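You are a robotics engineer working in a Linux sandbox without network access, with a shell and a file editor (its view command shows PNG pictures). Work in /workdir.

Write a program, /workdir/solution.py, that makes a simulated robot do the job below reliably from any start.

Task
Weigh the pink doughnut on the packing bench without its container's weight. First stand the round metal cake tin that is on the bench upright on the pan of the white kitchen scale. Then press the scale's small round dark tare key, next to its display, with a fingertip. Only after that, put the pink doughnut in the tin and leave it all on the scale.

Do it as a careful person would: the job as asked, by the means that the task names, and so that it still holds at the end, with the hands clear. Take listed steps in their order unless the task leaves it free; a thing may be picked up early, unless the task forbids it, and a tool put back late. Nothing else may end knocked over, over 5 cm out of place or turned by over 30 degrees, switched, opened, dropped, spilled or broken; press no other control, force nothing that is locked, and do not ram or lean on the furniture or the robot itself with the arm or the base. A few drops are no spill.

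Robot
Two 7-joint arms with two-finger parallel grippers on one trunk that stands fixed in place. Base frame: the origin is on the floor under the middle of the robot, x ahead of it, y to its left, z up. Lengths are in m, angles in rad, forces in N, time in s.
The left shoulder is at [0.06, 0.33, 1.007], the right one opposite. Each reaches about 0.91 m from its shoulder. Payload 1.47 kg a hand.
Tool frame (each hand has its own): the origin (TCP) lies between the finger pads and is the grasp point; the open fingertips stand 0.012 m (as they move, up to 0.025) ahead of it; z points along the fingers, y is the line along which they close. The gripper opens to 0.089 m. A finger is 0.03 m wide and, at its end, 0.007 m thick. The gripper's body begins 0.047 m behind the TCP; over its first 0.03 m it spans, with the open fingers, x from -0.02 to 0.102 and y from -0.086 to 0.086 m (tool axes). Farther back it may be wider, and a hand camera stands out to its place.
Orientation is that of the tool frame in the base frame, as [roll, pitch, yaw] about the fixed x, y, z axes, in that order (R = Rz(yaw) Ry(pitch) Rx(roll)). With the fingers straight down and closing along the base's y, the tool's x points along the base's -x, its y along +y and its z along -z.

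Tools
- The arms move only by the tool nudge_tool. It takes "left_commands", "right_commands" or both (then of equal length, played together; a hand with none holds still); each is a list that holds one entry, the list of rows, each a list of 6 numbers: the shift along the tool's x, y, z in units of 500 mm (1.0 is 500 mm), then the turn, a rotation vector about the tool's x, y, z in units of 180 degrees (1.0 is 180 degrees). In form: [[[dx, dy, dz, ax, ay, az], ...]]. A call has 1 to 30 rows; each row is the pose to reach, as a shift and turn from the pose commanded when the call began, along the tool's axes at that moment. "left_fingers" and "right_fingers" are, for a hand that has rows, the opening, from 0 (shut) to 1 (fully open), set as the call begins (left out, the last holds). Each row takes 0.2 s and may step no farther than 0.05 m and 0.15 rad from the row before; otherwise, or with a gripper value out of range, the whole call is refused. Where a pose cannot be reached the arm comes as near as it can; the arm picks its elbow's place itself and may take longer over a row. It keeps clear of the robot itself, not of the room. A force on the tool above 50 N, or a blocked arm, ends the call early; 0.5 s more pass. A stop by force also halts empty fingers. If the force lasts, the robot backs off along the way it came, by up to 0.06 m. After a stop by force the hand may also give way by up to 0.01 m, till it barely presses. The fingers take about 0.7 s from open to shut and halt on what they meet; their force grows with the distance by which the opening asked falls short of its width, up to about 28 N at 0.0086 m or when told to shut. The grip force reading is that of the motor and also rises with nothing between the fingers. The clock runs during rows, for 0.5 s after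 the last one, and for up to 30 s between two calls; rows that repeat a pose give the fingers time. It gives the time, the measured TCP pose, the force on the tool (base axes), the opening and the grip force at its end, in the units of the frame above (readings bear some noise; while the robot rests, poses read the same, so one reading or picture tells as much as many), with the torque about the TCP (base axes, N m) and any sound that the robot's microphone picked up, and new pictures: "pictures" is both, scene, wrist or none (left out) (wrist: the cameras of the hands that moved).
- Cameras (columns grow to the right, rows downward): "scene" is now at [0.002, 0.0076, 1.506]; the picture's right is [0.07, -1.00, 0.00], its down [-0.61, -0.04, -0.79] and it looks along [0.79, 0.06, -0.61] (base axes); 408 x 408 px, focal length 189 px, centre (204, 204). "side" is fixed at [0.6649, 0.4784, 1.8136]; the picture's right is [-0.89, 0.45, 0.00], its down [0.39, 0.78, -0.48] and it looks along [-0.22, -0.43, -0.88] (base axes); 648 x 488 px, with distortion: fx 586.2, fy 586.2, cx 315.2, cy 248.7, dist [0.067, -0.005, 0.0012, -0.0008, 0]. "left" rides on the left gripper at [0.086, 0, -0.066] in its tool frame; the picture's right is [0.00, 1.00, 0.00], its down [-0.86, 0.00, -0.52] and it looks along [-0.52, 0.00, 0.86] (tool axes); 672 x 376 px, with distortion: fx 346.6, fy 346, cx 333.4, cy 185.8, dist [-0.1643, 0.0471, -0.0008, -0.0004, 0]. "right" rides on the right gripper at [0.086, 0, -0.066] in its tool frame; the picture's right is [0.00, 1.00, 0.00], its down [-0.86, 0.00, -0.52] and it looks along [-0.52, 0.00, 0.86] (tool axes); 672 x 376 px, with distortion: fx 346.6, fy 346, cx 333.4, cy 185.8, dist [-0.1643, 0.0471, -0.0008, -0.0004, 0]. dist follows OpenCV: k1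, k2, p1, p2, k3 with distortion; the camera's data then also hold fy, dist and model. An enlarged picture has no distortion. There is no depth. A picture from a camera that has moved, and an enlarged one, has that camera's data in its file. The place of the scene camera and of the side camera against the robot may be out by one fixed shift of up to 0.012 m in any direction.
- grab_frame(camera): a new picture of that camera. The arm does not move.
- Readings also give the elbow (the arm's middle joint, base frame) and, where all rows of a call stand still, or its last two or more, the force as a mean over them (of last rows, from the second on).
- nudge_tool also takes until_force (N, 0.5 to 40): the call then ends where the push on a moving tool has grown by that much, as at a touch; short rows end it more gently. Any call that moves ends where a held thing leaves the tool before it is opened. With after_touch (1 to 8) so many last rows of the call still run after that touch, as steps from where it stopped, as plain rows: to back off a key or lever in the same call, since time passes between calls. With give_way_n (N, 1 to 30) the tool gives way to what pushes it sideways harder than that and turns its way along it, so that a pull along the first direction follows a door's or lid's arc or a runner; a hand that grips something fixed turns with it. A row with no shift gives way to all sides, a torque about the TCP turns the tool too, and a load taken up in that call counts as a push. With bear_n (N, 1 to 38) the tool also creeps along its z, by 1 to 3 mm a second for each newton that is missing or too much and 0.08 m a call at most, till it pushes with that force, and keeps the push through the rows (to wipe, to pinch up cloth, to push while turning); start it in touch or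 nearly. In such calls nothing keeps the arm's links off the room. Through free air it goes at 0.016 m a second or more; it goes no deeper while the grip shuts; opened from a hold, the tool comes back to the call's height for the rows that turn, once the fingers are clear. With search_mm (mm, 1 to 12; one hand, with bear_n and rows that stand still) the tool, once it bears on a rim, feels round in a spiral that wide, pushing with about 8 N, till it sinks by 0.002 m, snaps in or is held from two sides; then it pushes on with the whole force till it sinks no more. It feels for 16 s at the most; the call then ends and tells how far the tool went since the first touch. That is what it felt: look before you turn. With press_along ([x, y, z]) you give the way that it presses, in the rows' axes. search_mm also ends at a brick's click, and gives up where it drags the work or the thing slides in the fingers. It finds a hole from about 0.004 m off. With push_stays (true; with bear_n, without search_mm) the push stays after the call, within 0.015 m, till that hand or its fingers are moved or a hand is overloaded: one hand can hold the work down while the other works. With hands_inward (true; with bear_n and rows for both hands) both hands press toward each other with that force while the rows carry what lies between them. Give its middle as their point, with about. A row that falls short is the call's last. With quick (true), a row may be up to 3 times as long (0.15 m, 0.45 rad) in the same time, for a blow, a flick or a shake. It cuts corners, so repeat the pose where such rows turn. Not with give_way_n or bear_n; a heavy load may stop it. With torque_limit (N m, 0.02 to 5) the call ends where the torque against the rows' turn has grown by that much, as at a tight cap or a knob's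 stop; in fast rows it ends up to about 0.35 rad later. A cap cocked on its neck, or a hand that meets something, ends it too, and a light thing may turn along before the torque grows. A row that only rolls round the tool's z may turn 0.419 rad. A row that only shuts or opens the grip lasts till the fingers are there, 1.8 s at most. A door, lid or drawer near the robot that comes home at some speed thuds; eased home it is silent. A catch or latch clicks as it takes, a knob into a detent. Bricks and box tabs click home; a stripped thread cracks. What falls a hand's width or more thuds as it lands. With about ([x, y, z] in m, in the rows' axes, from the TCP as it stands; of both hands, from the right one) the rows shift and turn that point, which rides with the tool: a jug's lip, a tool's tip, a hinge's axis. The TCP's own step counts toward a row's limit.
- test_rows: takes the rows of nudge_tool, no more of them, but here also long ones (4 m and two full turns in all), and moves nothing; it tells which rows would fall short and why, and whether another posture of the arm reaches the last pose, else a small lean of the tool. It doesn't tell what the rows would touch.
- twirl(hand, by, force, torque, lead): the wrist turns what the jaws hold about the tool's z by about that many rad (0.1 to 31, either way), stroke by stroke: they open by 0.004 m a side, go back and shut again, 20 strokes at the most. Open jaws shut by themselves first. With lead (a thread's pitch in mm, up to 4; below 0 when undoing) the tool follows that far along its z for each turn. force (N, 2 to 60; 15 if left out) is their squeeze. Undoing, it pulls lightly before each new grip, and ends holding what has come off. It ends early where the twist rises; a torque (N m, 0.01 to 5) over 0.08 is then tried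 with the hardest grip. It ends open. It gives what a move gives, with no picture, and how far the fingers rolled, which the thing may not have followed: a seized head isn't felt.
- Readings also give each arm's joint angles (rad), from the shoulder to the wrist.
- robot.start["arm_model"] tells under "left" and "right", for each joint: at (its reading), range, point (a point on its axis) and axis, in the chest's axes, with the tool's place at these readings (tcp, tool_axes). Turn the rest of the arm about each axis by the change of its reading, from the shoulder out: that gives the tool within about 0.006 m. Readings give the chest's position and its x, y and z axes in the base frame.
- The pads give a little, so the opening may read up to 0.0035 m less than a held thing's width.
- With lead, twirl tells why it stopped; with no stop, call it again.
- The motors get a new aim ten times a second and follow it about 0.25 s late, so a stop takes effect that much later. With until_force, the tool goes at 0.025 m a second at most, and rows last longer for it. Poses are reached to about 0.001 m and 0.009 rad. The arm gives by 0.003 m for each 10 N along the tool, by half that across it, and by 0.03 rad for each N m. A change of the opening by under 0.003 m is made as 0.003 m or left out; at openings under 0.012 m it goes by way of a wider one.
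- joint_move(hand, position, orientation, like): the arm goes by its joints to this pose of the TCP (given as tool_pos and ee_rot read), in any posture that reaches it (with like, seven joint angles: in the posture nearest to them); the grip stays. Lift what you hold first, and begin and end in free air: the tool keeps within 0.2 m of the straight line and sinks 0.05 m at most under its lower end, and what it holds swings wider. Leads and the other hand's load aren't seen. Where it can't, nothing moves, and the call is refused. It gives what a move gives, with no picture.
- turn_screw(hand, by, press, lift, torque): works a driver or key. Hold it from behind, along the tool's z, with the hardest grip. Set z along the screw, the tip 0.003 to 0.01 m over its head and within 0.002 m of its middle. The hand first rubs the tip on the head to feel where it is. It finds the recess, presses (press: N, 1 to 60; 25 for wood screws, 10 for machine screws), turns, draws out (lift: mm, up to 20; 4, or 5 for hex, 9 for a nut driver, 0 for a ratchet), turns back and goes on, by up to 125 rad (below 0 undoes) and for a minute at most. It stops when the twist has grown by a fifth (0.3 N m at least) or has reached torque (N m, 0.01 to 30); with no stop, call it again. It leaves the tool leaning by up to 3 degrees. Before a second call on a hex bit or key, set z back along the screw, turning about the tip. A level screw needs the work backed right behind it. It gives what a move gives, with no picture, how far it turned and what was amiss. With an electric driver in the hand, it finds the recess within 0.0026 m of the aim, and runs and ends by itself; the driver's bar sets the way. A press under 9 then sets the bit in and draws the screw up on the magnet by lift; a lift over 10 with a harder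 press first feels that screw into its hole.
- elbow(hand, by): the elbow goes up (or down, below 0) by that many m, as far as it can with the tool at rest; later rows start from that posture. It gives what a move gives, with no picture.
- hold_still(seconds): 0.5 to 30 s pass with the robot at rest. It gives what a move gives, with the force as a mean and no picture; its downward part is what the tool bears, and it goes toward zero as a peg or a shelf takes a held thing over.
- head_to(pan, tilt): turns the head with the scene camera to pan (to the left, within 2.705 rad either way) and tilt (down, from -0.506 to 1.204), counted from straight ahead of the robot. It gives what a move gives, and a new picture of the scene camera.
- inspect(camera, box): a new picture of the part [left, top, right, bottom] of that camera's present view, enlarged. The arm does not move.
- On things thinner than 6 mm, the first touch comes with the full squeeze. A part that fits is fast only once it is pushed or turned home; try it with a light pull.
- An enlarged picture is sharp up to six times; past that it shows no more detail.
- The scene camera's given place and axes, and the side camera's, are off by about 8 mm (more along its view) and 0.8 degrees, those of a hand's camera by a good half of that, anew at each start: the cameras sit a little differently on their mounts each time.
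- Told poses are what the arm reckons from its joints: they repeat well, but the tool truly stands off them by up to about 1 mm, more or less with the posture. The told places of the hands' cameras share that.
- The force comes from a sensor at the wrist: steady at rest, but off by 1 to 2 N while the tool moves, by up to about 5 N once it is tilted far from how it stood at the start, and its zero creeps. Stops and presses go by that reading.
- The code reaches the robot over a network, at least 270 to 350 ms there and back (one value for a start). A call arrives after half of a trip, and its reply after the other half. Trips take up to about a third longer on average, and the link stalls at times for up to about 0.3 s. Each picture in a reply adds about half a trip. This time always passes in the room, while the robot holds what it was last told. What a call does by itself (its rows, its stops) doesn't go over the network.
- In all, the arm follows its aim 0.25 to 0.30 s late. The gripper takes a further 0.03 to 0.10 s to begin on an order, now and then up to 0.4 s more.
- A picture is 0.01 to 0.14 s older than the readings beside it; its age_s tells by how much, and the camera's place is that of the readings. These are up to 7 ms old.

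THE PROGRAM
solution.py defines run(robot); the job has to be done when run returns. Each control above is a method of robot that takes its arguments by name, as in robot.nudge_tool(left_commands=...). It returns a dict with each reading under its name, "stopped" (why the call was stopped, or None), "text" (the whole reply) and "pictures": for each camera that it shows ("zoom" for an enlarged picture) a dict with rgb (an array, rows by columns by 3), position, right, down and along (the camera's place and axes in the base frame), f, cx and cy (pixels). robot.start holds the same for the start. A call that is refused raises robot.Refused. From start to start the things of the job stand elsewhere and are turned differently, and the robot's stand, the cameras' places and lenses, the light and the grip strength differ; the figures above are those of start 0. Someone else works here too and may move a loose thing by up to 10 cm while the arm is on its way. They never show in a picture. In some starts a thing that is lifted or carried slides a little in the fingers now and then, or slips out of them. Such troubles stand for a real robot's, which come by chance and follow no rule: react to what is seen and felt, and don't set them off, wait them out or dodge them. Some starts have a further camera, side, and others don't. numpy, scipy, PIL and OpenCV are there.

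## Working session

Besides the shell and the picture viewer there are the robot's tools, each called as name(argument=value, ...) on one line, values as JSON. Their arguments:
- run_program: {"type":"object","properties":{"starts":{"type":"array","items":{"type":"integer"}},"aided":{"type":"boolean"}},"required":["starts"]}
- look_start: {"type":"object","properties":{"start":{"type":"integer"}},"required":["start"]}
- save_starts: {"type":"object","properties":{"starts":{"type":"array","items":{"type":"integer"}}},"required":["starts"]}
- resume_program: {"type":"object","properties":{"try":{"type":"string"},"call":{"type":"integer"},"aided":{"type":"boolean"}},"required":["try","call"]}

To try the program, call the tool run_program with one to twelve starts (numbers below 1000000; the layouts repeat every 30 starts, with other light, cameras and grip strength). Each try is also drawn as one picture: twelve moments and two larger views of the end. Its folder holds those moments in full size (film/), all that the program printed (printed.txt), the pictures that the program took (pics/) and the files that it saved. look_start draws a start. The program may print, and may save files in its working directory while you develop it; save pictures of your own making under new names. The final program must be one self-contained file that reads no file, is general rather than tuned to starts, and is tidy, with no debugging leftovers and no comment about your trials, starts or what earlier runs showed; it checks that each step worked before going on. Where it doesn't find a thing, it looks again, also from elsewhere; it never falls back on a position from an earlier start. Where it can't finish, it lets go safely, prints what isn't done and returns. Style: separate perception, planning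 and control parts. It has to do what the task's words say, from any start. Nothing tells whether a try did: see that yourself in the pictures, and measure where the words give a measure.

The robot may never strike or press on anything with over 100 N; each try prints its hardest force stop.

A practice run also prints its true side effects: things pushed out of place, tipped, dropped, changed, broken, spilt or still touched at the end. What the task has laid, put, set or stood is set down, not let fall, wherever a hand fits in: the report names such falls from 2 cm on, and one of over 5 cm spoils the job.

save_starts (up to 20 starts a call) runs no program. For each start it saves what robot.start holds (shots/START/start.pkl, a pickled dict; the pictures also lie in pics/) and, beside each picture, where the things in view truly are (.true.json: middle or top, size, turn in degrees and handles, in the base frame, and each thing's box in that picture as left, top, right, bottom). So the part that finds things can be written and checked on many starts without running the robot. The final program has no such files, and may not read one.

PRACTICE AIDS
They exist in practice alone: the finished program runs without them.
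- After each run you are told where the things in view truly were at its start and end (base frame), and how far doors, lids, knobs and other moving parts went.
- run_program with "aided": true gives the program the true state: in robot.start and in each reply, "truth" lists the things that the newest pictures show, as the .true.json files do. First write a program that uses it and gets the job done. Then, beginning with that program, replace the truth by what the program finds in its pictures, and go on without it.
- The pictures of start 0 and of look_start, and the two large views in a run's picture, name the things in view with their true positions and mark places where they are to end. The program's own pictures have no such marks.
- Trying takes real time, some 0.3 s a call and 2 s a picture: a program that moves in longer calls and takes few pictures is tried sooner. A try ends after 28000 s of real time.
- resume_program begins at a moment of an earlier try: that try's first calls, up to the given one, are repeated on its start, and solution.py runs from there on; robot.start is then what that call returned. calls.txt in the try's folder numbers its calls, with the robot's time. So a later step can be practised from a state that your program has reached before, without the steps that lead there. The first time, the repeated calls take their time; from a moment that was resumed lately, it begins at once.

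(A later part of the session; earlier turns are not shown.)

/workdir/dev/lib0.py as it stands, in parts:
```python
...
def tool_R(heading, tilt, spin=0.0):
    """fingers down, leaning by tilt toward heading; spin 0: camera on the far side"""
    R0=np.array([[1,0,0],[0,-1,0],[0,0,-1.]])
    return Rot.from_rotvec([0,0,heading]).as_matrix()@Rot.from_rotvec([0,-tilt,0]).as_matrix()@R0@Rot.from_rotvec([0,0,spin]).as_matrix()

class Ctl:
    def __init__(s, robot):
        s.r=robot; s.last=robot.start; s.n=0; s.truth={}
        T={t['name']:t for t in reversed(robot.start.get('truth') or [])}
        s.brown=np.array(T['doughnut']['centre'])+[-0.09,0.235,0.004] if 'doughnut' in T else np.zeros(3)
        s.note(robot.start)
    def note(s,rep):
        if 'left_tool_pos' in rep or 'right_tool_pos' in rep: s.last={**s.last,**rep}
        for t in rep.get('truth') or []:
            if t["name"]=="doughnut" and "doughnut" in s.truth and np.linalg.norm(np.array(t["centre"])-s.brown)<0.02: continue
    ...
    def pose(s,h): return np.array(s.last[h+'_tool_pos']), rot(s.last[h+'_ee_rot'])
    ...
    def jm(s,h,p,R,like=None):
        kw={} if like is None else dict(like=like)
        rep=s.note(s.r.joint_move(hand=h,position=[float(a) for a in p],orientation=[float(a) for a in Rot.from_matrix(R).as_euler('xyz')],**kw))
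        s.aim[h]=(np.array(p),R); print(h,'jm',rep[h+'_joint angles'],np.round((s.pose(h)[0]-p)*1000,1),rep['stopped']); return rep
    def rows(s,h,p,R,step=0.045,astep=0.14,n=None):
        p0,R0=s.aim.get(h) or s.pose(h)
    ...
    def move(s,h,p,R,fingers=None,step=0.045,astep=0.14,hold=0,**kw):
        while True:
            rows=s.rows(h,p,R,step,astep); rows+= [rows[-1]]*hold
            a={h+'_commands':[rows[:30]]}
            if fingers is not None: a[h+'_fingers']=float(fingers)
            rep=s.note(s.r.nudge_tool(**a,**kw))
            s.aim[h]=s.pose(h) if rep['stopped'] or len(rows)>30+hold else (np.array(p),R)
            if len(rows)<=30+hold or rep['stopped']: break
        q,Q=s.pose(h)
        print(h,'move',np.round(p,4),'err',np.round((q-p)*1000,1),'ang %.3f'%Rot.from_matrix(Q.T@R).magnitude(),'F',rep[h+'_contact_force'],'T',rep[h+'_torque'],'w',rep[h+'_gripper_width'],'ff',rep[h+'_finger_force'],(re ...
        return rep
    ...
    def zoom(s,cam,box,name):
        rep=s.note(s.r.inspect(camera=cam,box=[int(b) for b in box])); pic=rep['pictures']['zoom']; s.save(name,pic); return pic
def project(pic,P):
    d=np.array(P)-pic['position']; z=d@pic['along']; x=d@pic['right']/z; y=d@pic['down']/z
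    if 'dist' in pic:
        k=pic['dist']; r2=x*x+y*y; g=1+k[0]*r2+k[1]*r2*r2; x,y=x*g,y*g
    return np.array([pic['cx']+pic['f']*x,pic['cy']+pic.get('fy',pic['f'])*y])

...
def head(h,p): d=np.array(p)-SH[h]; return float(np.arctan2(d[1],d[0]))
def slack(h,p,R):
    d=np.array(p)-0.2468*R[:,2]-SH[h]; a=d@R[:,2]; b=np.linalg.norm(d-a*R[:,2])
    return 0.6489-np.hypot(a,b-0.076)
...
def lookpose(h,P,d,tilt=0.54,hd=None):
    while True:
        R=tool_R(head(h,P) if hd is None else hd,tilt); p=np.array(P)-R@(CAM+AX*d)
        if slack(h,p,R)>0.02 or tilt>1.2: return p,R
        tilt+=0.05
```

View /workdir/dev/t.png

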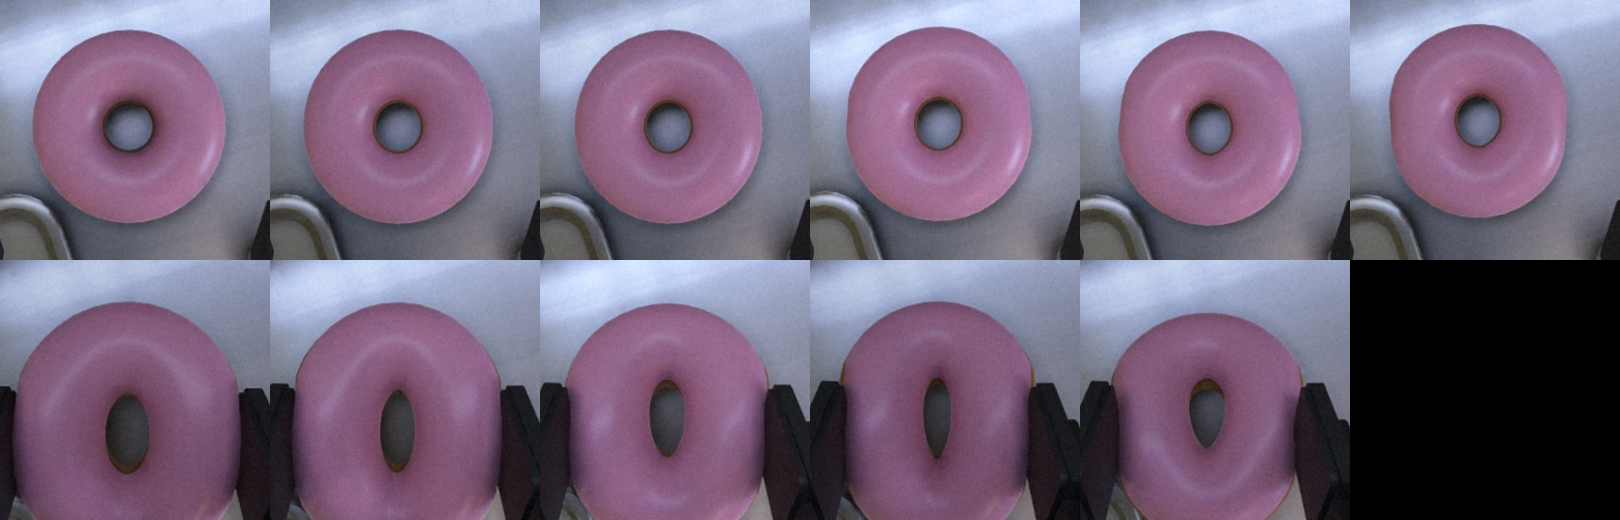

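```bash
cd /workdir; cat > dev/e7.py <<'E'
def run(robot):
    c=Ctl(robot); T=c.truth; cnt=[0]; seen={}
    import builtins
    def grab(h,n):
        cnt[0]+=1; pic=c.grab(h,f'{cnt[0]:02d}_{n}')
        for k in('round cake tin','doughnut','kitchen scale'):
            if k in T:
                s=(tuple(T[k]['centre']),T[k].get('tilt'),T[k].get('yaw'),T[k].get('top_z'))
                if seen.get(k)!=s: print('##',n,c.last['time_s'],k,s)
                seen[k]=s
        return pic
    def rest(h):
        sg=1 if h=='left' else -1
        return np.array([0.38,0.38*sg,1.24]),tool_R(-0.35*sg,1.0)
    for h in('left','right'): c.jm(h,*rest(h))
    for h in('left','right'): grab(h,'survey_'+h)
    grab('scene','scene')
    tinp=lambda:np.array(T['round cake tin']['centre'])+[0,0,0.04]
    panp=lambda:np.array(T['kitchen scale pan']['top'])
    keyp=lambda:np.array(T['kitchen scale tare button']['handles'][0])
    dnp=lambda:np.array(T['doughnut']['centre'])
    u=project(robot.start['pictures']['scene'],keyp()); c.zoom('scene',[u[0]-35,u[1]-35,u[0]+35,u[1]+35],'scenezoom1')
    def stereo(h,P,d,n):
        p,R=lookpose(h,P,d); f=R[:,0].copy(); f[2]=0; f/=np.linalg.norm(f)
        for i,o in enumerate((R[:,1]*0.04,-f*0.04,0*f)):
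            c.move(h,p+o,R,fingers=1); grab(h,f'{n}{i}')
    h='right'
    for att in range(3):
        c.move(h,*lookpose(h,panp()*0.7+keyp()*0.3,0.33),fingers=1); grab(h,'scale')
        if np.linalg.norm((tinp()-panp())[:2])<0.012: break
        stereo(h,tinp()*0.6+panp()*0.4,0.36,'tinst')
        for k in range(3):
            tin=tinp(); R=tool_R(head(h,tin),0.5); G=tin+R[:,1]*0.0645+[0,0,-0.012]
            c.move(h,G+[0,0,0.07],R,fingers=0.45); grab(h,'tinhover')
            if np.linalg.norm(tinp()-tin)<0.004: break
        c.move(h,G,R,step=0.01,until_force=4)
        c.move(h,c.aim[h][0],R,fingers=0,hold=1)
        r=c.move(h,G+[0,0,0.045],R,step=0.015); grab(h,'tinup')
        pan=panp(); R=tool_R(head(h,pan),0.5); G=pan+R[:,1]*0.0645+[0,0,0.068]
        if not r['stopped'] and c.last[h+'_gripper_width']>0.003:
            r=c.move(h,G+[0,0,0.027],R,step=0.02); grab(h,'tinover')
            c.zoom('scene',[u[0]-35,u[1]-35,u[0]+35,u[1]+35],'scenezoom2')
        if not r['stopped'] and c.last[h+'_gripper_width']>0.003:
            c.move(h,G+[0,0,-0.01],R,step=0.003,until_force=2.5)
        else: print('## LOST',r['text'][-400:])
        p,R=c.aim[h]
        c.move(h,p,R,fingers=0.4,hold=1)
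        c.move(h,p+[0,0,0.06],R)
    key=keyp(); hd=np.radians(T['kitchen scale']['yaw']+90)
    p,R=lookpose(h,key,0.2,hd=hd); c.move(h,p,R,fingers=0); grab(h,'key1')
    K=keyp()-R@[-0.015,0,0.024]
    c.move(h,K+[0,0,0.012],R)
    r=c.move(h,K+[0,0,-0.008],R,step=0.002,until_force=4); print('## heard',r.get('heard'))
    c.move(h,p,R); grab(h,'key2')
    ht=h; h='left' if slack('left',dnp(),tool_R(head('left',dnp()),0.9))>slack('right',dnp(),tool_R(head('right',dnp()),0.9)) else 'right'
    if h!=ht:
        c.move(ht,p+[0,0,0.1],R,fingers=1); c.move(ht,*rest(ht))
    W=0.074; adv=0.0053
    for att in range(3):
        c.move(h,*lookpose(h,panp()*0.7+keyp()*0.3,0.33),fingers=1); grab(h,'scale_d')
        if np.linalg.norm((dnp()-tinp())[:2])<0.03: break
        stereo(h,dnp(),0.24,'dnst')
        top=tinp(); TQ=0
        while slack(h,top+[0,0,0.05],tool_R(head(h,top),TQ))<0.012 and TQ<0.6: TQ+=0.03
        for k in range(3):
            dn=dnp(); TP=TQ+0.55
            while slack(h,dn+[0,0,0.01],tool_R(head(h,dn),TP))<0.015 and TP<1.1: TP+=0.03
            R=tool_R(head(h,dn),TP); G=dn-R@[-0.002,0,0.009]
            c.move(h,G+[0,0,0.045],R); grab(h,'dnhover')
            if np.linalg.norm(dnp()-dn)<0.004: break
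        print('## tilts',TP,TQ)
        G=G+R[:,2]*adv
        c.move(h,G+[0,0,0.03],R)
        c.move(h,G+[0,0,-0.012],R,step=0.003,until_force=2); p=c.aim[h][0]; print('## touch',p-G)
        p=p-R[:,2]*adv+[0,0,0.0015]
        c.move(h,p,R,fingers=W/0.0888,hold=2); grab(h,'dngrip')
        r=c.move(h,p+[0,0,0.125],R,step=0.035); grab(h,'dnup')
        ok=lambda:np.linalg.norm(dnp()-c.pose(h)[0])<0.04
        R=tool_R(head(h,top),TQ)
        if ok():
            r=c.move(h,top+[0,0,0.055],R,step=0.035,astep=0.1); grab(h,'dnover')
        if ok():
            r=c.move(h,top+[0,0,-0.030+0.02*TQ],R,step=0.012); grab(h,'dnin')
            print('## rel',np.round(R.T@(dnp()-c.pose(h)[0])*1000))
        if not ok(): print('## LOST',r['text'][-400:])
        p,R=c.aim[h]
        c.move(h,p,R,fingers=0.082/0.0888,hold=1); 
        c.move(h,p,R,fingers=1,hold=1)
        c.move(h,p+[0,0,0.07],R,step=0.02)
E
python3 - <<'E'
s=open('/workdir/dev/lib0.py').read()
s=s.replace("        print(h,'move',","        if VERB or rep['stopped'] and 'as much as was asked' not in rep['stopped'] or np.linalg.norm(q-p)>0.003 and not rep['stopped']: print(h,'move',").replace("[:18])","[:150])").replace("class Ctl:","VERB=0\nclass Ctl:").replace("; print(h,'jm',","\n        if VERB: print(h,'jm',").replace(",rep['stopped']); return rep",",rep['stopped'])\n        return rep")
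s=s.replace("np.array(T['doughnut']['centre'])+[-0.09,0.235,0.004] if 'doughnut' in T else np.zeros(3)","np.array(T['doughnut']['centre'])+Rot.from_rotvec([0,0,np.radians(T['kitchen scale pan']['yaw']+90)]).apply([-0.09,0.235,0.004])")
open('/workdir/dev/lib0.py','w').write(s)
E
cat dev/lib0.py dev/e7.py > solution.py; python3 -m py_compile solution.py
```

```text
(no output)
```

run_program(starts=[0,13,12], aided=true)

```text
start 0: the program ran to its end; ended at 124 s after 93 calls; force stops 2, the hardest at 56 N; side effects: none; picture: runs/011_start0/film.png
truly, at the start (base frame, m): round cake tin middle [0.67, -0.28, 0.89], turned 0.0 degrees; kitchen scale pan top [0.608, -0.01, 0.868], turned -90.0 degrees; kitchen scale tare button middle [0.504, -0.065, 0.869], slid to -0.0 (shut 0.0, open 0.002); doughnut middle [0.77, 0.11, 0.866]; sponge middle [0.53, -0.7, 0.866]; cookie middle [0.565, 0.235, 0.861], turned 0.0 degrees; kitchen scale middle [0.59, -0.01, 0.859], turned -90.0 degrees
truly, at the end (base frame, m): round cake tin middle [0.576, -0.131, 0.902], turned 89.0 degrees; kitchen scale pan top [0.608, -0.011, 0.868], turned -90.0 degrees; kitchen scale tare button middle [0.503, -0.065, 0.869], slid to -0.0 (shut 0.0, open 0.002); doughnut middle [0.77, 0.11, 0.866]; cookie middle [0.675, 0.235, 0.861], turned 70.0 degrees; tape dispenser middle [0.91, 0.1, 0.886], turned -80.0 degrees; kitchen scale middle [0.59, -0.011, 0.859], turned -90.0 degrees; cookie middle [0.565, 0.235, 0.861], turned 0.0 degrees; doughnut middle [0.68, 0.345, 0.87]; baking tray middle [0.62, 0.35, 0.859], turned 90.0 degrees; tongs middle [0.876, 0.397, 0.865], turned 88.0 degrees; rubber stamp middle [0.77, -0.19, 0.889], turned -85.0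 degrees; bread roll middle [0.68, 0.459, 0.877]; ink pad middle [0.91, -0.19, 0.858], turned -90.0 degrees; bread roll middle [0.561, 0.465, 0.877]; order card middle [0.552, -0.233, 0.85], turned -89.0 degrees
truly, parts that move: kitchen scale tare button slides from 0 (shut) to 2 (open) mm: -0 at the start, -0 to 1.5 on the way, -0 at the end; desk fan speed dial turns from 0 (shut) to 120 (open) degrees: 0 at the start, 0 to 0 on the way, 0 at the end; desk fan vanes turns from 0 (shut) to 180 (open) degrees: 0 at the start, 0 to 0 on the way, 0 at the end
] err [  -0.9   -0.5 -124. ] ang 0.000 F [0.2, 0.3, -0.1] T [-0.04, 0.03, -0.02] w 0.0888 ff 0.0 
left move [0.735  0.121  1.0994] err [  -2.3    0.6 -186. ] ang 0.000 F [0.1, 0.3, -0.1] T [-0.04, 0.02, 0.0] w 0.0888 ff 0.0 
left move [ 0.544  -0.0052  1.0981] err [-2.000e+00  1.000e-01 -1.863e+02] ang 0.008 F [-0.1, 0.6, -0.1] T [-0.07, -0.01, -0.03] w 0.0888 ff 0.0 
## scale_d 103.7 round cake tin ((0.578, -0.118, 0.904), 12, 89.0, None)
left move [0.7209 0.0833 1.0052] err [ -95.   -50.8 -119.7] ang 0.158 F [-0.5, 1.5, 2.3] T [-0.04, 0.05, -0.01] w 0.0895 ff 0.9 stopped in row 4 (left hand): the force on the tool passed its limit at 50 N (the readings are from after the stop); the commanded pose is now the mea
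## dnst0 105.7 round cake tin ((0.578, -0.122, 0.903), 11, 89.0, None)
## dnst0 105.7 kitchen scale ((0.59, -0.011, 0.859), 0, -90.0, None)
## dnst1 108.2 round cake tin ((0.577, -0.126, 0.903), 11, 89.0, None)
left move [0.7327 0.1216 1.0052] err [-37.9  10.   -1.3] ang 0.006 F [0.4, 0.2, 0.0] T [-0.02, 0.05, 0.0] w 0.0888 ff 0.1 
## dnst2 109.7 round cake tin ((0.577, -0.129, 0.902), 10, 89.0, None)
left move [0.7664 0.1111 0.9194] err [-37.9  10.3  -0.5] ang 0.009 F [0.2, 0.5, 0.1] T [-0.06, 0.05, -0.03] w 0.0888 ff 0.1 
## dnhover 111.7 round cake tin ((0.577, -0.13, 0.902), 10, 89.0, None)
## tilts 0.64 0.09
left move [0.7694 0.1102 0.9002] err [-37.3   9.6  -0.4] ang 0.010 F [0.3, 0.1, 0.0] T [-0.02, 0.04, -0.01] w 0.0888 ff 0.0 
## touch [-0.03752169  0.00972081  0.01653785]
## dngrip 116.9 round cake tin ((0.576, -0.131, 0.902), 10, 89.0, None)
left move [0.7289 0.1208 1.0175] err [ -1.5   0.4 -31.8] ang 0.002 F [0.3, 0.5, 0.0] T [-0.06, 0.05, -0.04] w 0.074 ff 0.1 
## LOST .51]
right_gripper_width: 0.0888
right_finger_force: 0.1
right_joint angles: [-0.897, -0.496, 0.014, 2.011, -2.173, -1.314, 1.806]
right_elbow: [0.0029, -0.257, 1.2901]
left joints allow a turn about the tool's z of: [5.934, -0.175]
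chest position: [0.0, -0.0, 1.0071]
chest axes: [[1.0, 0.0, 0.0], [0.0, 1.0, 0.0], [0.0, 0.0, 1.0]]
head pan, tilt: [0.073, 0.658]
stops so far: 2, the hardest at 56 N
left move [0.7289 0.1208 1.0175] err [ -1.4   0.5 -31.9] ang 0.004 F [0.3, 0.4, 0.0] T [-0.05, 0.04, -0.04] w 0.0821 ff 0.0 
left move [0.7289 0.1208 1.0175] err [ -1.4   0.5 -31.9] ang 0.004 F [0.2, 0.5, 0.0] T [-0.06, 0.03, -0.03] w 0.0888 ff 0.1 
left move [0.7289 0.1208 1.0875] err [  -2.5    0.6 -100. ] ang 0.002 F [0.2, 0.4, -0.1] T [-0.04, 0.02, -0.02] w 0.0888 ff 0.1

start 13: the program ran to its end; ended at 171 s after 121 calls; force stops 2, the hardest at 50 N; side effects: none; picture: runs/011_start13/film.png
truly, at the start (base frame, m): round cake tin middle [0.77, -0.38, 0.89], turned 0.0 degrees; kitchen scale pan top [0.708, -0.11, 0.868], turned -90.0 degrees; kitchen scale tare button middle [0.604, -0.165, 0.869], slid to -0.0 (shut 0.0, open 0.002); doughnut middle [0.87, 0.01, 0.866]; order card middle [0.65, -0.33, 0.85], turned -90.0 degrees; cookie middle [0.665, 0.135, 0.861], turned 0.0 degrees
truly, at the end (base frame, m): round cake tin middle [0.814, -0.481, 0.89], turned 18.0 degrees; kitchen scale pan top [0.709, -0.077, 0.868], turned -119.0 degrees; kitchen scale tare button middle [0.592, -0.075, 0.869], slid to -0.0 (shut 0.0, open 0.002); doughnut middle [0.87, 0.01, 0.866]; cookie middle [0.665, 0.135, 0.861], turned 0.0 degrees; kitchen scale middle [0.694, -0.068, 0.859], turned -119.0 degrees; cookie middle [0.775, 0.135, 0.861], turned 70.0 degrees
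truly, parts that move: kitchen scale tare button slides from 0 (shut) to 2 (open) mm: -0 at the start, -0 to 1.4 on the way, -0 at the end; desk fan vanes turns from 0 (shut) to 180 (open) degrees: 0 at the start, 0 to 0 on the way, 0 at the end
 pan, tilt: [-0.164, 0.574]
stops so far: 2, the hardest at 50 N
left move [0.8631 0.0127 0.986 ] err [-194.2   23.4  127.6] ang 0.191 F [1.0, 0.7, -1.2] T [-0.12, -0.07, -0.14] w 0.0819 ff 0.0 
left move [0.8631 0.0127 0.986 ] err [-194.3   23.3  127.6] ang 0.191 F [0.8, 0.7, -1.3] T [-0.12, -0.09, -0.13] w 0.0887 ff 0.0 
left move [0.8631 0.0127 1.056 ] err [-187.6   18.2  127.2] ang 0.191 F [1.2, 0.4, -1.0] T [-0.1, -0.02, -0.14] w 0.0887 ff 0.1 
left move [ 0.6416 -0.055   1.0981] err [-51.2  72.  107.5] ang 0.261 F [0.8, 0.5, -1.1] T [-0.11, -0.04, -0.09] w 0.0887 ff 0.0 
left move [ 0.8063 -0.0078  1.0006] err [-202.4   27.4  199. ] ang 0.274 F [1.1, 0.6, -1.1] T [-0.13, 0.0, -0.13] w 0.0887 ff 0.1 
left move [0.7838 0.0441 1.0006] err [-190.6   31.6  193.5] ang 0.277 F [0.9, 0.7, -0.9] T [-0.12, -0.01, -0.11] w 0.0887 ff 0.1 
left move [0.821  0.0294 1.0006] err [-199.2   26.9  198.2] ang 0.274 F [0.9, 1.0, -0.9] T [-0.16, -0.02, -0.15] w 0.0887 ff 0.0 
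left move [0.8631 0.0127 0.9165] err [-191.9   12.4  207.8] ang 0.273 F [1.9, 0.9, -1.8] T [-0.19, -0.16, -0.27] w 0.0887 ff 0.0 
## tilts 1.1500000000000004 0.6000000000000003
left move [0.8676 0.0109 0.8993] err [-189.3    9.6  209.1] ang 0.278 F [1.4, 0.8, -2.0] T [-0.17, -0.19, -0.21] w 0.0887 ff 0.1 
left move [0.8676 0.0109 0.8573] err [-183.1    5.8  210.1] ang 0.277 F [1.4, 0.6, -1.6] T [-0.14, -0.15, -0.17] w 0.0887 ff 0.1 
## touch [ 0.     0.    -0.012]
left move [0.8631 0.0127 0.861 ] err [-182.6    6.8  208. ] ang 0.277 F [1.3, 0.5, -1.4] T [-0.12, -0.12, -0.16] w 0.074 ff 0.1 
left move [0.8631 0.0127 0.986 ] err [-202.4   17.1  207.5] ang 0.279 F [1.3, 0.2, -1.5] T [-0.13, -0.14, -0.14] w 0.074 ff 0.1 
## LOST _width: 0.0887
right_finger_force: 0.0
right_joint angles: [1.599, 0.572, -2.758, 2.049, -1.937, -1.587, 1.628]
right_elbow: [0.0759, -0.212, 1.2801]
left joints allow a turn about the tool's z of: [6.283, -1.92]
chest position: [0.0001, 0.0001, 1.0071]
chest axes: [[1.0, 0.0, -0.0001], [0.0, 1.0, 0.0001], [0.0001, -0.0001, 1.0]]
head pan, tilt: [-0.164, 0.574]
stops so far: 2, the hardest at 50 N
left move [0.8631 0.0127 0.986 ] err [-202.3   17.4  207.2] ang 0.276 F [1.2, 0.7, -1.7] T [-0.16, -0.17, -0.19] w 0.0819 ff 0.0 
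left move [0.8631 0.0127 0.986 ] err [-202.3   17.4  207.2] ang 0.276 F [1.1, 0.8, -1.9] T [-0.17, -0.2, -0.19] w 0.0887 ff 0.0 
left move [0.8631 0.0127 1.056 ] err [-212.7   23.   205.5] ang 0.275 F [1.8, 0.8, -1.9] T [-0.17, -0.15, -0.24] w 0.0887 ff 0.0

start 12: the program ran to its end; ended at 90 s after 61 calls; force stops 0; side effects: none; picture: runs/011_start12/film.png
truly, at the start (base frame, m): round cake tin middle [0.276, -0.742, 0.89], turned -45.0 degrees; kitchen scale pan top [0.423, -0.508, 0.868], turned -135.0 degrees; kitchen scale tare button middle [0.311, -0.473, 0.869], slid to -0.0 (shut 0.0, open 0.002); doughnut middle [0.622, -0.537, 0.866]; order card middle [0.12, -0.728, 0.85], turned -130.0 degrees; order card middle [0.227, -0.622, 0.85], turned -135.0 degrees; desk fan vanes middle [0.155, -1.112, 1.115], turned to 0.0 degrees (shut 0.0, open 180.0); sponge middle [-0.12, -0.94, 0.866]; spray bottle middle [0.361, -0.969, 0.985], turned -135.0 degrees; rubber stamp middle [0.41, -0.749, 0.889], turned -130.0 degrees
truly, at the end (base frame, m): round cake tin middle [0.428, -0.511, 0.908], turned -20.0 degrees; kitchen scale pan top [0.423, -0.508, 0.868], turned -135.0 degrees; kitchen scale tare button middle [0.311, -0.473, 0.869], slid to -0.0 (shut 0.0, open 0.002); doughnut middle [0.419, -0.507, 0.889]; kitchen scale middle [0.41, -0.495, 0.859], turned -135.0 degrees; order card middle [0.227, -0.622, 0.85], turned -135.0 degrees; rubber stamp middle [0.41, -0.749, 0.889], turned -130.0 degrees; cookie middle [0.566, -0.304, 0.861], turned -45.0 degrees; cookie middle [0.644, -0.382, 0.861], turned 25.0 degrees; order card middle [0.12, -0.728, 0.85], turned -130.0 degrees
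truly, parts that move: kitchen scale tare button slides from 0 (shut) to 2 (open) mm: -0 at the start, -0 to 1.5 on the way, -0 at the end; desk fan vanes turns from 0 (shut) to 180 (open) degrees: 0 at the start, 0 to 0 on the way, 0 at the end; desk fan speed dial turns from 0 (shut) to 120 (open) degrees: 0 at the start, 0 to 0 on the way, 0 at the end
## survey_left 11.0 round cake tin ((0.276, -0.742, 0.89), 0, -45.0, None)
## survey_left 11.0 doughnut ((0.622, -0.537, 0.866), None, None, 0.883)
## survey_left 11.0 kitchen scale ((0.41, -0.495, 0.859), 0, -135.0, None)
## tinhover 25.0 round cake tin ((0.323, -0.691, 0.89), 0, -43.0, None)
## tinup 34.7 round cake tin ((0.326, -0.695, 0.935), 1, -47.0, None)
## tinover 38.4 round cake tin ((0.428, -0.511, 0.936), 1, -20.0, None)
## scale 47.5 round cake tin ((0.428, -0.511, 0.908), 0, -20.0, None)
## heard click
## tilts 0.55 0
## touch [ 0.00071479  0.00062089 -0.00149972]
## dngrip 74.1 doughnut ((0.622, -0.537, 0.867), None, None, 0.884)
## dnup 76.4 doughnut ((0.622, -0.536, 0.988), None, None, 1.007)
## dnover 79.2 doughnut ((0.424, -0.51, 0.99), None, None, 1.02)
## dnin 82.3 doughnut ((0.424, -0.51, 0.905), None, None, 0.934)
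## rel [-3.  0. 13.]
## scale_d 89.4 doughnut ((0.419, -0.507, 0.889), None, None, 0.905)
```

```bash
cd /workdir; head -12 runs/011_start0/printed.txt | cut -c1-220; echo; head -12 runs/011_start13/printed.txt | cut -c1-220; python3 - <<'E'
import pickle,glob
for r in ('011_start0','011_start13','011_start12'):
    print(r)
    for f in sorted(glob.glob(f'runs/{r}/[0-9]*.pkl'))[:24]:
        d=pickle.load(open(f,'rb'))['last']; 
        if 'survey_l' in f or 'scale' in f or 'hover' in f or 'key1' in f: print('  ',f.split('/')[-1],d['left_joint angles'],d['right_joint angles'])
for s in range(30):
    d=pickle.load(open(f'shots/{s}/start.pkl','rb')); print(s,d['left_joint angles'],d['right_joint angles'])
E
```

```text
## survey_left 10.4 round cake tin ((0.67, -0.28, 0.89), 0, 0.0, None)
## survey_left 10.4 doughnut ((0.77, 0.11, 0.866), None, None, 0.883)
## survey_left 10.4 kitchen scale ((0.59, -0.01, 0.859), 0, -90.0, None)
## tinup 32.3 round cake tin ((0.671, -0.28, 0.936), 0, -1.0, None)
## tinover 36.7 round cake tin ((0.61, -0.009, 0.936), 2, 23.0, None)
## scale 45.1 round cake tin ((0.61, -0.01, 0.908), 0, 22.0, None)
## key1 47.3 round cake tin ((0.58, -0.016, 0.908), 0, 22.0, None)
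## heard click
## key2 53.2 round cake tin ((0.58, -0.015, 0.908), 0, 22.0, None)
left move [0.7209 0.0833 1.0052] err [-87.5 -42.4  43.9] ang 0.147 F [0.2, 0.1, -0.1] T [-0.02, 0.03, 0.0] w 0.0888 ff 0.0 
left move [0.6945 0.1334 1.0052] err [-79.8 -39.4  44.7] ang 0.147 F [0.3, 0.0, -0.2] T [0.0, 0.03, -0.01] w 0.0888 ff 0.0 
left move [0.7327 0.1216 1.0052] err [-82.6 -44.3  44.1] ang 0.147 F [0.3, 0.2, 0.0] T [-0.03, 0.04, -0.01] w 0.0888 ff 0.0 

## survey_left 11.8 round cake tin ((0.77, -0.38, 0.89), 0, 0.0, None)
## survey_left 11.8 doughnut ((0.87, 0.01, 0.866), None, None, 0.883)
## scale 17.5 kitchen scale ((0.69, -0.11, 0.859), 0, -90.0, None)
right move [ 0.7101 -0.3151  1.1644] err [-65.7 162.4 -62.2] ang 0.216 F [0.4, 0.0, 0.2] T [0.0, 0.07, 0.02] w 0.0887 ff 0.1 
right move [ 0.6669 -0.2786  1.1644] err [-72.5 151.  -62.9] ang 0.214 F [0.4, -0.2, 0.0] T [0.01, 0.07, 0.02] w 0.0887 ff 0.1 
right move [ 0.7067 -0.2753  1.1644] err [-74.8 161.  -61.9] ang 0.221 F [0.5, 0.3, -0.4] T [-0.03, 0.05, -0.01] w 0.0887 ff 0.0 
right move [ 0.7655 -0.4443  0.988 ] err [-40.  179.5 -63.6] ang 0.220 F [-0.1, 0.0, -0.4] T [-0.01, -0.04, 0.0] w 0.0396 ff 0.0 
right move [ 0.7655 -0.4443  0.963 ] err [-23.1  95.5 -44.8] ang 0.008 F [0.3, -0.2, 0.2] T [0.02, 0.05, 0.02] w 0.0 ff 22.9 
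## tinup 33.1 round cake tin ((0.785, -0.421, 0.89), 0, 8.0, None)
## LOST 251, 0.546, -1.888, -1.215, 2.875]
right_elbow: [0.3459, -0.3239, 1.0899]
right hand out of reach, approached as far as the arm can: row 7 (row 7: the arm is stretched; short by 0.007 m and 0.0 rad)
011_start0
   01_survey_left.pkl [-0.621, -0.492, -0.143, 1.983, -2.279, -1.227, 1.899] [-0.361, -0.518, -0.276, 1.96, -2.414, -1.141, 2.026]
   04_scale.pkl [-0.625, -0.49, -0.136, 1.976, -2.286, -1.23, 1.909] [-1.974, -0.6, 1.925, 1.197, -2.342, -1.206, 2.674]
   08_tinhover.pkl [-0.625, -0.49, -0.136, 1.976, -2.286, -1.23, 1.909] [-2.67, -0.864, 1.96, 1.171, -2.051, -1.162, 2.445]
   11_scale.pkl [-0.625, -0.489, -0.136, 1.974, -2.286, -1.23, 1.909] [-1.927, -0.646, 1.808, 1.222, -2.251, -1.234, 2.628]
   12_key1.pkl [-0.625, -0.489, -0.136, 1.974, -2.286, -1.23, 1.909] [-1.333, -1.016, 1.33, 1.915, -2.066, -1.049, 2.936]
   14_scale_d.pkl [-2.059, -0.726, 1.965, 0.967, -2.248, -1.295, 2.724] [-0.897, -0.496, 0.016, 2.011, -2.171, -1.314, 1.806]
   18_dnhover.pkl [-2.494, -1.127, 1.929, 0.62, -1.899, -1.23, 2.737] [-0.897, -0.496, 0.016, 2.011, -2.173, -1.314, 1.806]
   21_scale_d.pkl [-1.758, -0.885, 1.728, 1.625, -1.84, -1.025, 2.262] [-0.897, -0.494, 0.016, 2.011, -2.173, -1.314, 1.806]
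011_start13
   01_survey_left.pkl [-0.62, -0.492, -0.14, 1.977, -2.288, -1.225, 1.911] [-0.613, -0.492, -0.145, 1.979, -2.288, -1.223, 1.908]
   04_scale.pkl [-0.62, -0.492, -0.14, 1.977, -2.288, -1.225, 1.911] [0.389, 0.759, -0.269, 0.559, -2.906, -1.3, 3.065]
   08_tinhover.pkl [-0.62, -0.492, -0.14, 1.977, -2.288, -1.225, 1.911] [0.293, 1.012, -0.719, 0.757, -2.36, -1.054, 2.763]
   10_scale.pkl [-0.62, -0.492, -0.138, 1.977, -2.288, -1.225, 1.911] [1.096, 1.124, -1.658, 1.173, -1.721, -1.321, 2.679]
   14_tinhover.pkl [-0.62, -0.492, -0.138, 1.977, -2.286, -1.225, 1.911] [0.106, 1.363, -1.588, 0.504, -1.52, -1.269, 2.866]
   15_tinhover.pkl [-0.62, -0.492, -0.138, 1.977, -2.288, -1.225, 1.911] [0.103, 1.363, -1.588, 0.497, -1.522, -1.269, 2.869]
   17_scale.pkl [-0.62, -0.492, -0.138, 1.977, -2.288, -1.225, 1.911] [1.262, 1.203, -1.684, 1.306, -1.681, -1.265, 2.714]
   21_tinhover.pkl [-0.62, -0.492, -0.136, 1.977, -2.286, -1.225, 1.913] [0.377, 1.318, -1.503, 0.93, -1.616, -1.197, 2.728]
   23_key1.pkl [-0.621, -0.492, -0.138, 1.977, -2.286, -1.225, 1.911] [1.442, 1.292, -1.695, 1.932, -1.599, -1.07, 2.608]
011_start12
   01_survey_left.pkl [-0.627, -0.492, -0.138, 1.981, -2.283, -1.229, 1.902] [-0.353, -0.517, -0.283, 1.957, -2.417, -1.143, 2.026]
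   04_scale.pkl [-0.627, -0.494, -0.138, 1.981, -2.283, -1.227, 1.902] [-1.213, -0.518, 0.403, 2.103, -2.71, -1.031, 2.674]
   08_tinhover.pkl [-0.627, -0.494, -0.138, 1.981, -2.283, -1.229, 1.902] [-1.71, 0.075, 0.443, 1.885, -3.051, -0.696, 2.897]
   09_tinhover.pkl [-0.627, -0.494, -0.138, 1.981, -2.283, -1.229, 1.902] [-1.641, 0.012, 0.487, 1.953, -3.0, -0.695, 2.838]
   12_scale.pkl [-0.627, -0.494, -0.138, 1.981, -2.283, -1.229, 1.902] [-1.372, -0.557, 0.487, 2.11, -2.618, -1.07, 2.58]
   13_key1.pkl [-0.627, -0.494, -0.138, 1.981, -2.283, -1.229, 1.902] [-1.424, -0.997, 0.506, 2.691, -2.449, -0.922, 2.606]
   15_scale_d.pkl [-0.627, -0.494, -0.138, 1.981, -2.283, -1.229, 1.902] [-1.531, -0.611, 0.552, 2.129, -2.513, -1.117, 2.463]
   19_dnhover.pkl [-0.627, -0.494, -0.138, 1.981, -2.283, -1.229, 1.902] [-2.868, -0.709, 2.087, 1.583, -2.114, -0.792, 2.388]
   24_scale_d.pkl [-0.627, -0.492, -0.138, 1.981, -2.283, -1.229, 1.902] [-1.71, -0.689, 0.604, 2.155, -2.388, -1.197, 2.321]
0 [1.126, -0.244, -0.424, 1.501, -0.105, 1.864, -2.459] [-0.674, -0.227, -0.19, 1.74, -0.044, 1.623, 2.279]
1 [0.689, -0.216, 0.086, 1.445, 0.019, 1.911, -2.363] [-0.667, -0.175, -0.265, 1.546, -0.045, 1.765, 2.204]
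2 [0.681, 0.021, 0.096, 1.414, -0.002, 1.705, -2.365] [1.267, -0.972, -0.585, 2.065, -0.506, 1.916, -2.419]
3 [0.969, -0.356, -0.304, 1.843, -0.105, 1.639, -2.466] [-0.737, -0.222, -0.138, 1.731, -0.03, 1.634, 2.267]
4 [1.107, -0.248, -0.41, 1.499, -0.103, 1.868, -2.463] [1.136, -0.398, -0.428, 1.614, -0.169, 1.888, -2.456]
5 [0.744, -0.045, 0.14, 1.288, 0.007, 1.899, -2.255] [1.581, -0.74, -0.836, 1.747, -0.555, 1.89, -2.436]
6 [0.625, -0.168, 0.026, 1.602, 0.005, 1.707, -2.489] [-0.688, -0.201, -0.162, 1.648, -0.031, 1.693, 2.29]
7 [0.585, -0.065, 0.094, 1.382, 0.007, 1.822, -2.461] [1.175, -0.744, -0.449, 2.059, -0.304, 1.765, -2.367]
8 [0.768, -0.229, 0.084, 1.768, 0.019, 1.6, -2.293] [-1.054, -0.677, 0.555, 1.876, 0.351, 1.847, 2.637]
9 [0.878, -0.262, -0.211, 1.758, -0.054, 1.639, -2.471] [1.192, -0.649, -0.435, 1.831, -0.272, 1.901, -2.395]
10 [0.749, -0.25, 0.072, 1.695, 0.017, 1.695, -2.32] [1.178, -0.689, -0.422, 1.859, -0.281, 1.915, -2.393]
11 [1.161, -0.333, -0.443, 1.646, -0.145, 1.796, -2.435] [1.129, -0.293, -0.429, 1.517, -0.127, 1.888, -2.464]
12 [0.888, 0.01, 0.072, 1.347, 0.0, 1.782, -2.18] [-1.487, -0.208, -0.054, 1.681, -0.01, 1.667, 1.602]
13 [0.634, -0.061, 0.068, 1.435, 0.003, 1.766, -2.438] [1.208, -0.855, -0.569, 1.967, -0.445, 1.909, -2.489]
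14 [0.649, -0.161, 0.03, 1.702, 0.005, 1.6, -2.463] [1.545, -0.778, -0.801, 1.763, -0.567, 1.92, -2.447]
15 [0.634, -0.183, 0.012, 1.625, 0.002, 1.698, -2.494] [1.178, -0.702, -0.422, 1.873, -0.284, 1.911, -2.393]
16 [0.761, -0.169, -0.145, 1.388, -0.026, 1.922, -2.531] [-0.457, -0.237, -0.302, 1.745, -0.073, 1.623, 2.382]
17 [0.628, -0.197, 0.03, 1.749, 0.009, 1.587, -2.482] [-0.791, -0.201, -0.133, 1.648, -0.026, 1.693, 2.217]
18 [0.658, -0.246, 0.096, 1.477, 0.024, 1.911, -2.386] [-0.326, -0.251, -0.466, 1.73, -0.112, 1.637, 2.354]
19 [0.506, -0.182, 0.257, 1.408, 0.049, 1.909, -2.368] [-0.941, -0.175, -0.098, 1.567, -0.017, 1.749, 2.101]
20 [0.965, -0.391, -0.309, 1.859, -0.117, 1.656, -2.473] [-0.592, -0.176, -0.187, 1.562, -0.033, 1.752, 2.36]
21 [0.873, -0.195, -0.237, 1.415, -0.051, 1.915, -2.517] [-0.599, -0.208, -0.187, 1.669, -0.037, 1.677, 2.356]
22 [0.684, -0.288, 0.054, 1.506, 0.016, 1.922, -2.4] [1.215, -0.637, -0.447, 1.805, -0.276, 1.913, -2.386]
23 [0.911, -0.293, -0.26, 1.663, -0.075, 1.759, -2.492] [1.223, -0.63, -0.454, 1.82, -0.278, 1.892, -2.381]
24 [0.723, -0.166, 0.082, 1.382, 0.014, 1.922, -2.334] [1.168, -0.635, -0.429, 1.847, -0.26, 1.876, -2.407]
25 [0.6, -0.124, 0.079, 1.576, 0.009, 1.688, -2.463] [1.216, -0.532, -0.454, 1.669, -0.243, 1.951, -2.416]
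26 [1.136, -0.351, -0.429, 1.665, -0.143, 1.796, -2.442] [-0.674, -0.22, -0.124, 1.719, -0.026, 1.641, 2.344]
27 [0.771, -0.234, -0.113, 1.752, -0.024, 1.621, -2.482] [1.218, -0.621, -0.447, 1.775, -0.272, 1.927, -2.391]
28 [0.822, -0.19, -0.175, 1.51, -0.035, 1.817, -2.498] [-0.899, -0.148, 0.016, 1.491, 0.002, 1.799, 2.258]
29 [0.792, -0.293, -0.15, 1.829, -0.045, 1.602, -2.494] [1.222, -0.525, -0.466, 1.738, -0.237, 1.873, -2.402]
```

```bash
cd /workdir; python3 - <<'E'
s=open('dev/e7.py').read()
s=s.replace("c.jm(h,*rest(h))","c.jm(h,*rest(h),like=[0,-0.7,0,2.1,0,0.8,0])")
s=s.replace("        for k in('round cake tin'","        if h!='scene' and n[-1] not in '01': print('   J',n,c.last[h+'_joint angles'],c.last[h+'_elbow'])\n        for k in('round cake tin'")
s=s.replace("c.move(h,p,R,fingers=0); grab(h,'key1')","c.move(h,[p[0],p[1],1.08],R,fingers=0); c.move(h,p,R); grab(h,'key1')")
s=s.replace("        c.move(h,*lookpose(h,panp()*0.7+keyp()*0.3,0.33),fingers=1); grab(h,'scale_d')","        if c.aim[h][0][2]<1.05: c.move(h,c.aim[h][0]+[0,0,0.08],c.aim[h][1])\n        c.move(h,*lookpose(h,panp()*0.7+keyp()*0.3,0.33),fingers=1); grab(h,'scale_d')")
open('dev/e7.py','w').write(s)
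E
cat dev/lib0.py dev/e7.py > solution.py; python3 -m py_compile solution.py
```

```text
(no output)
```

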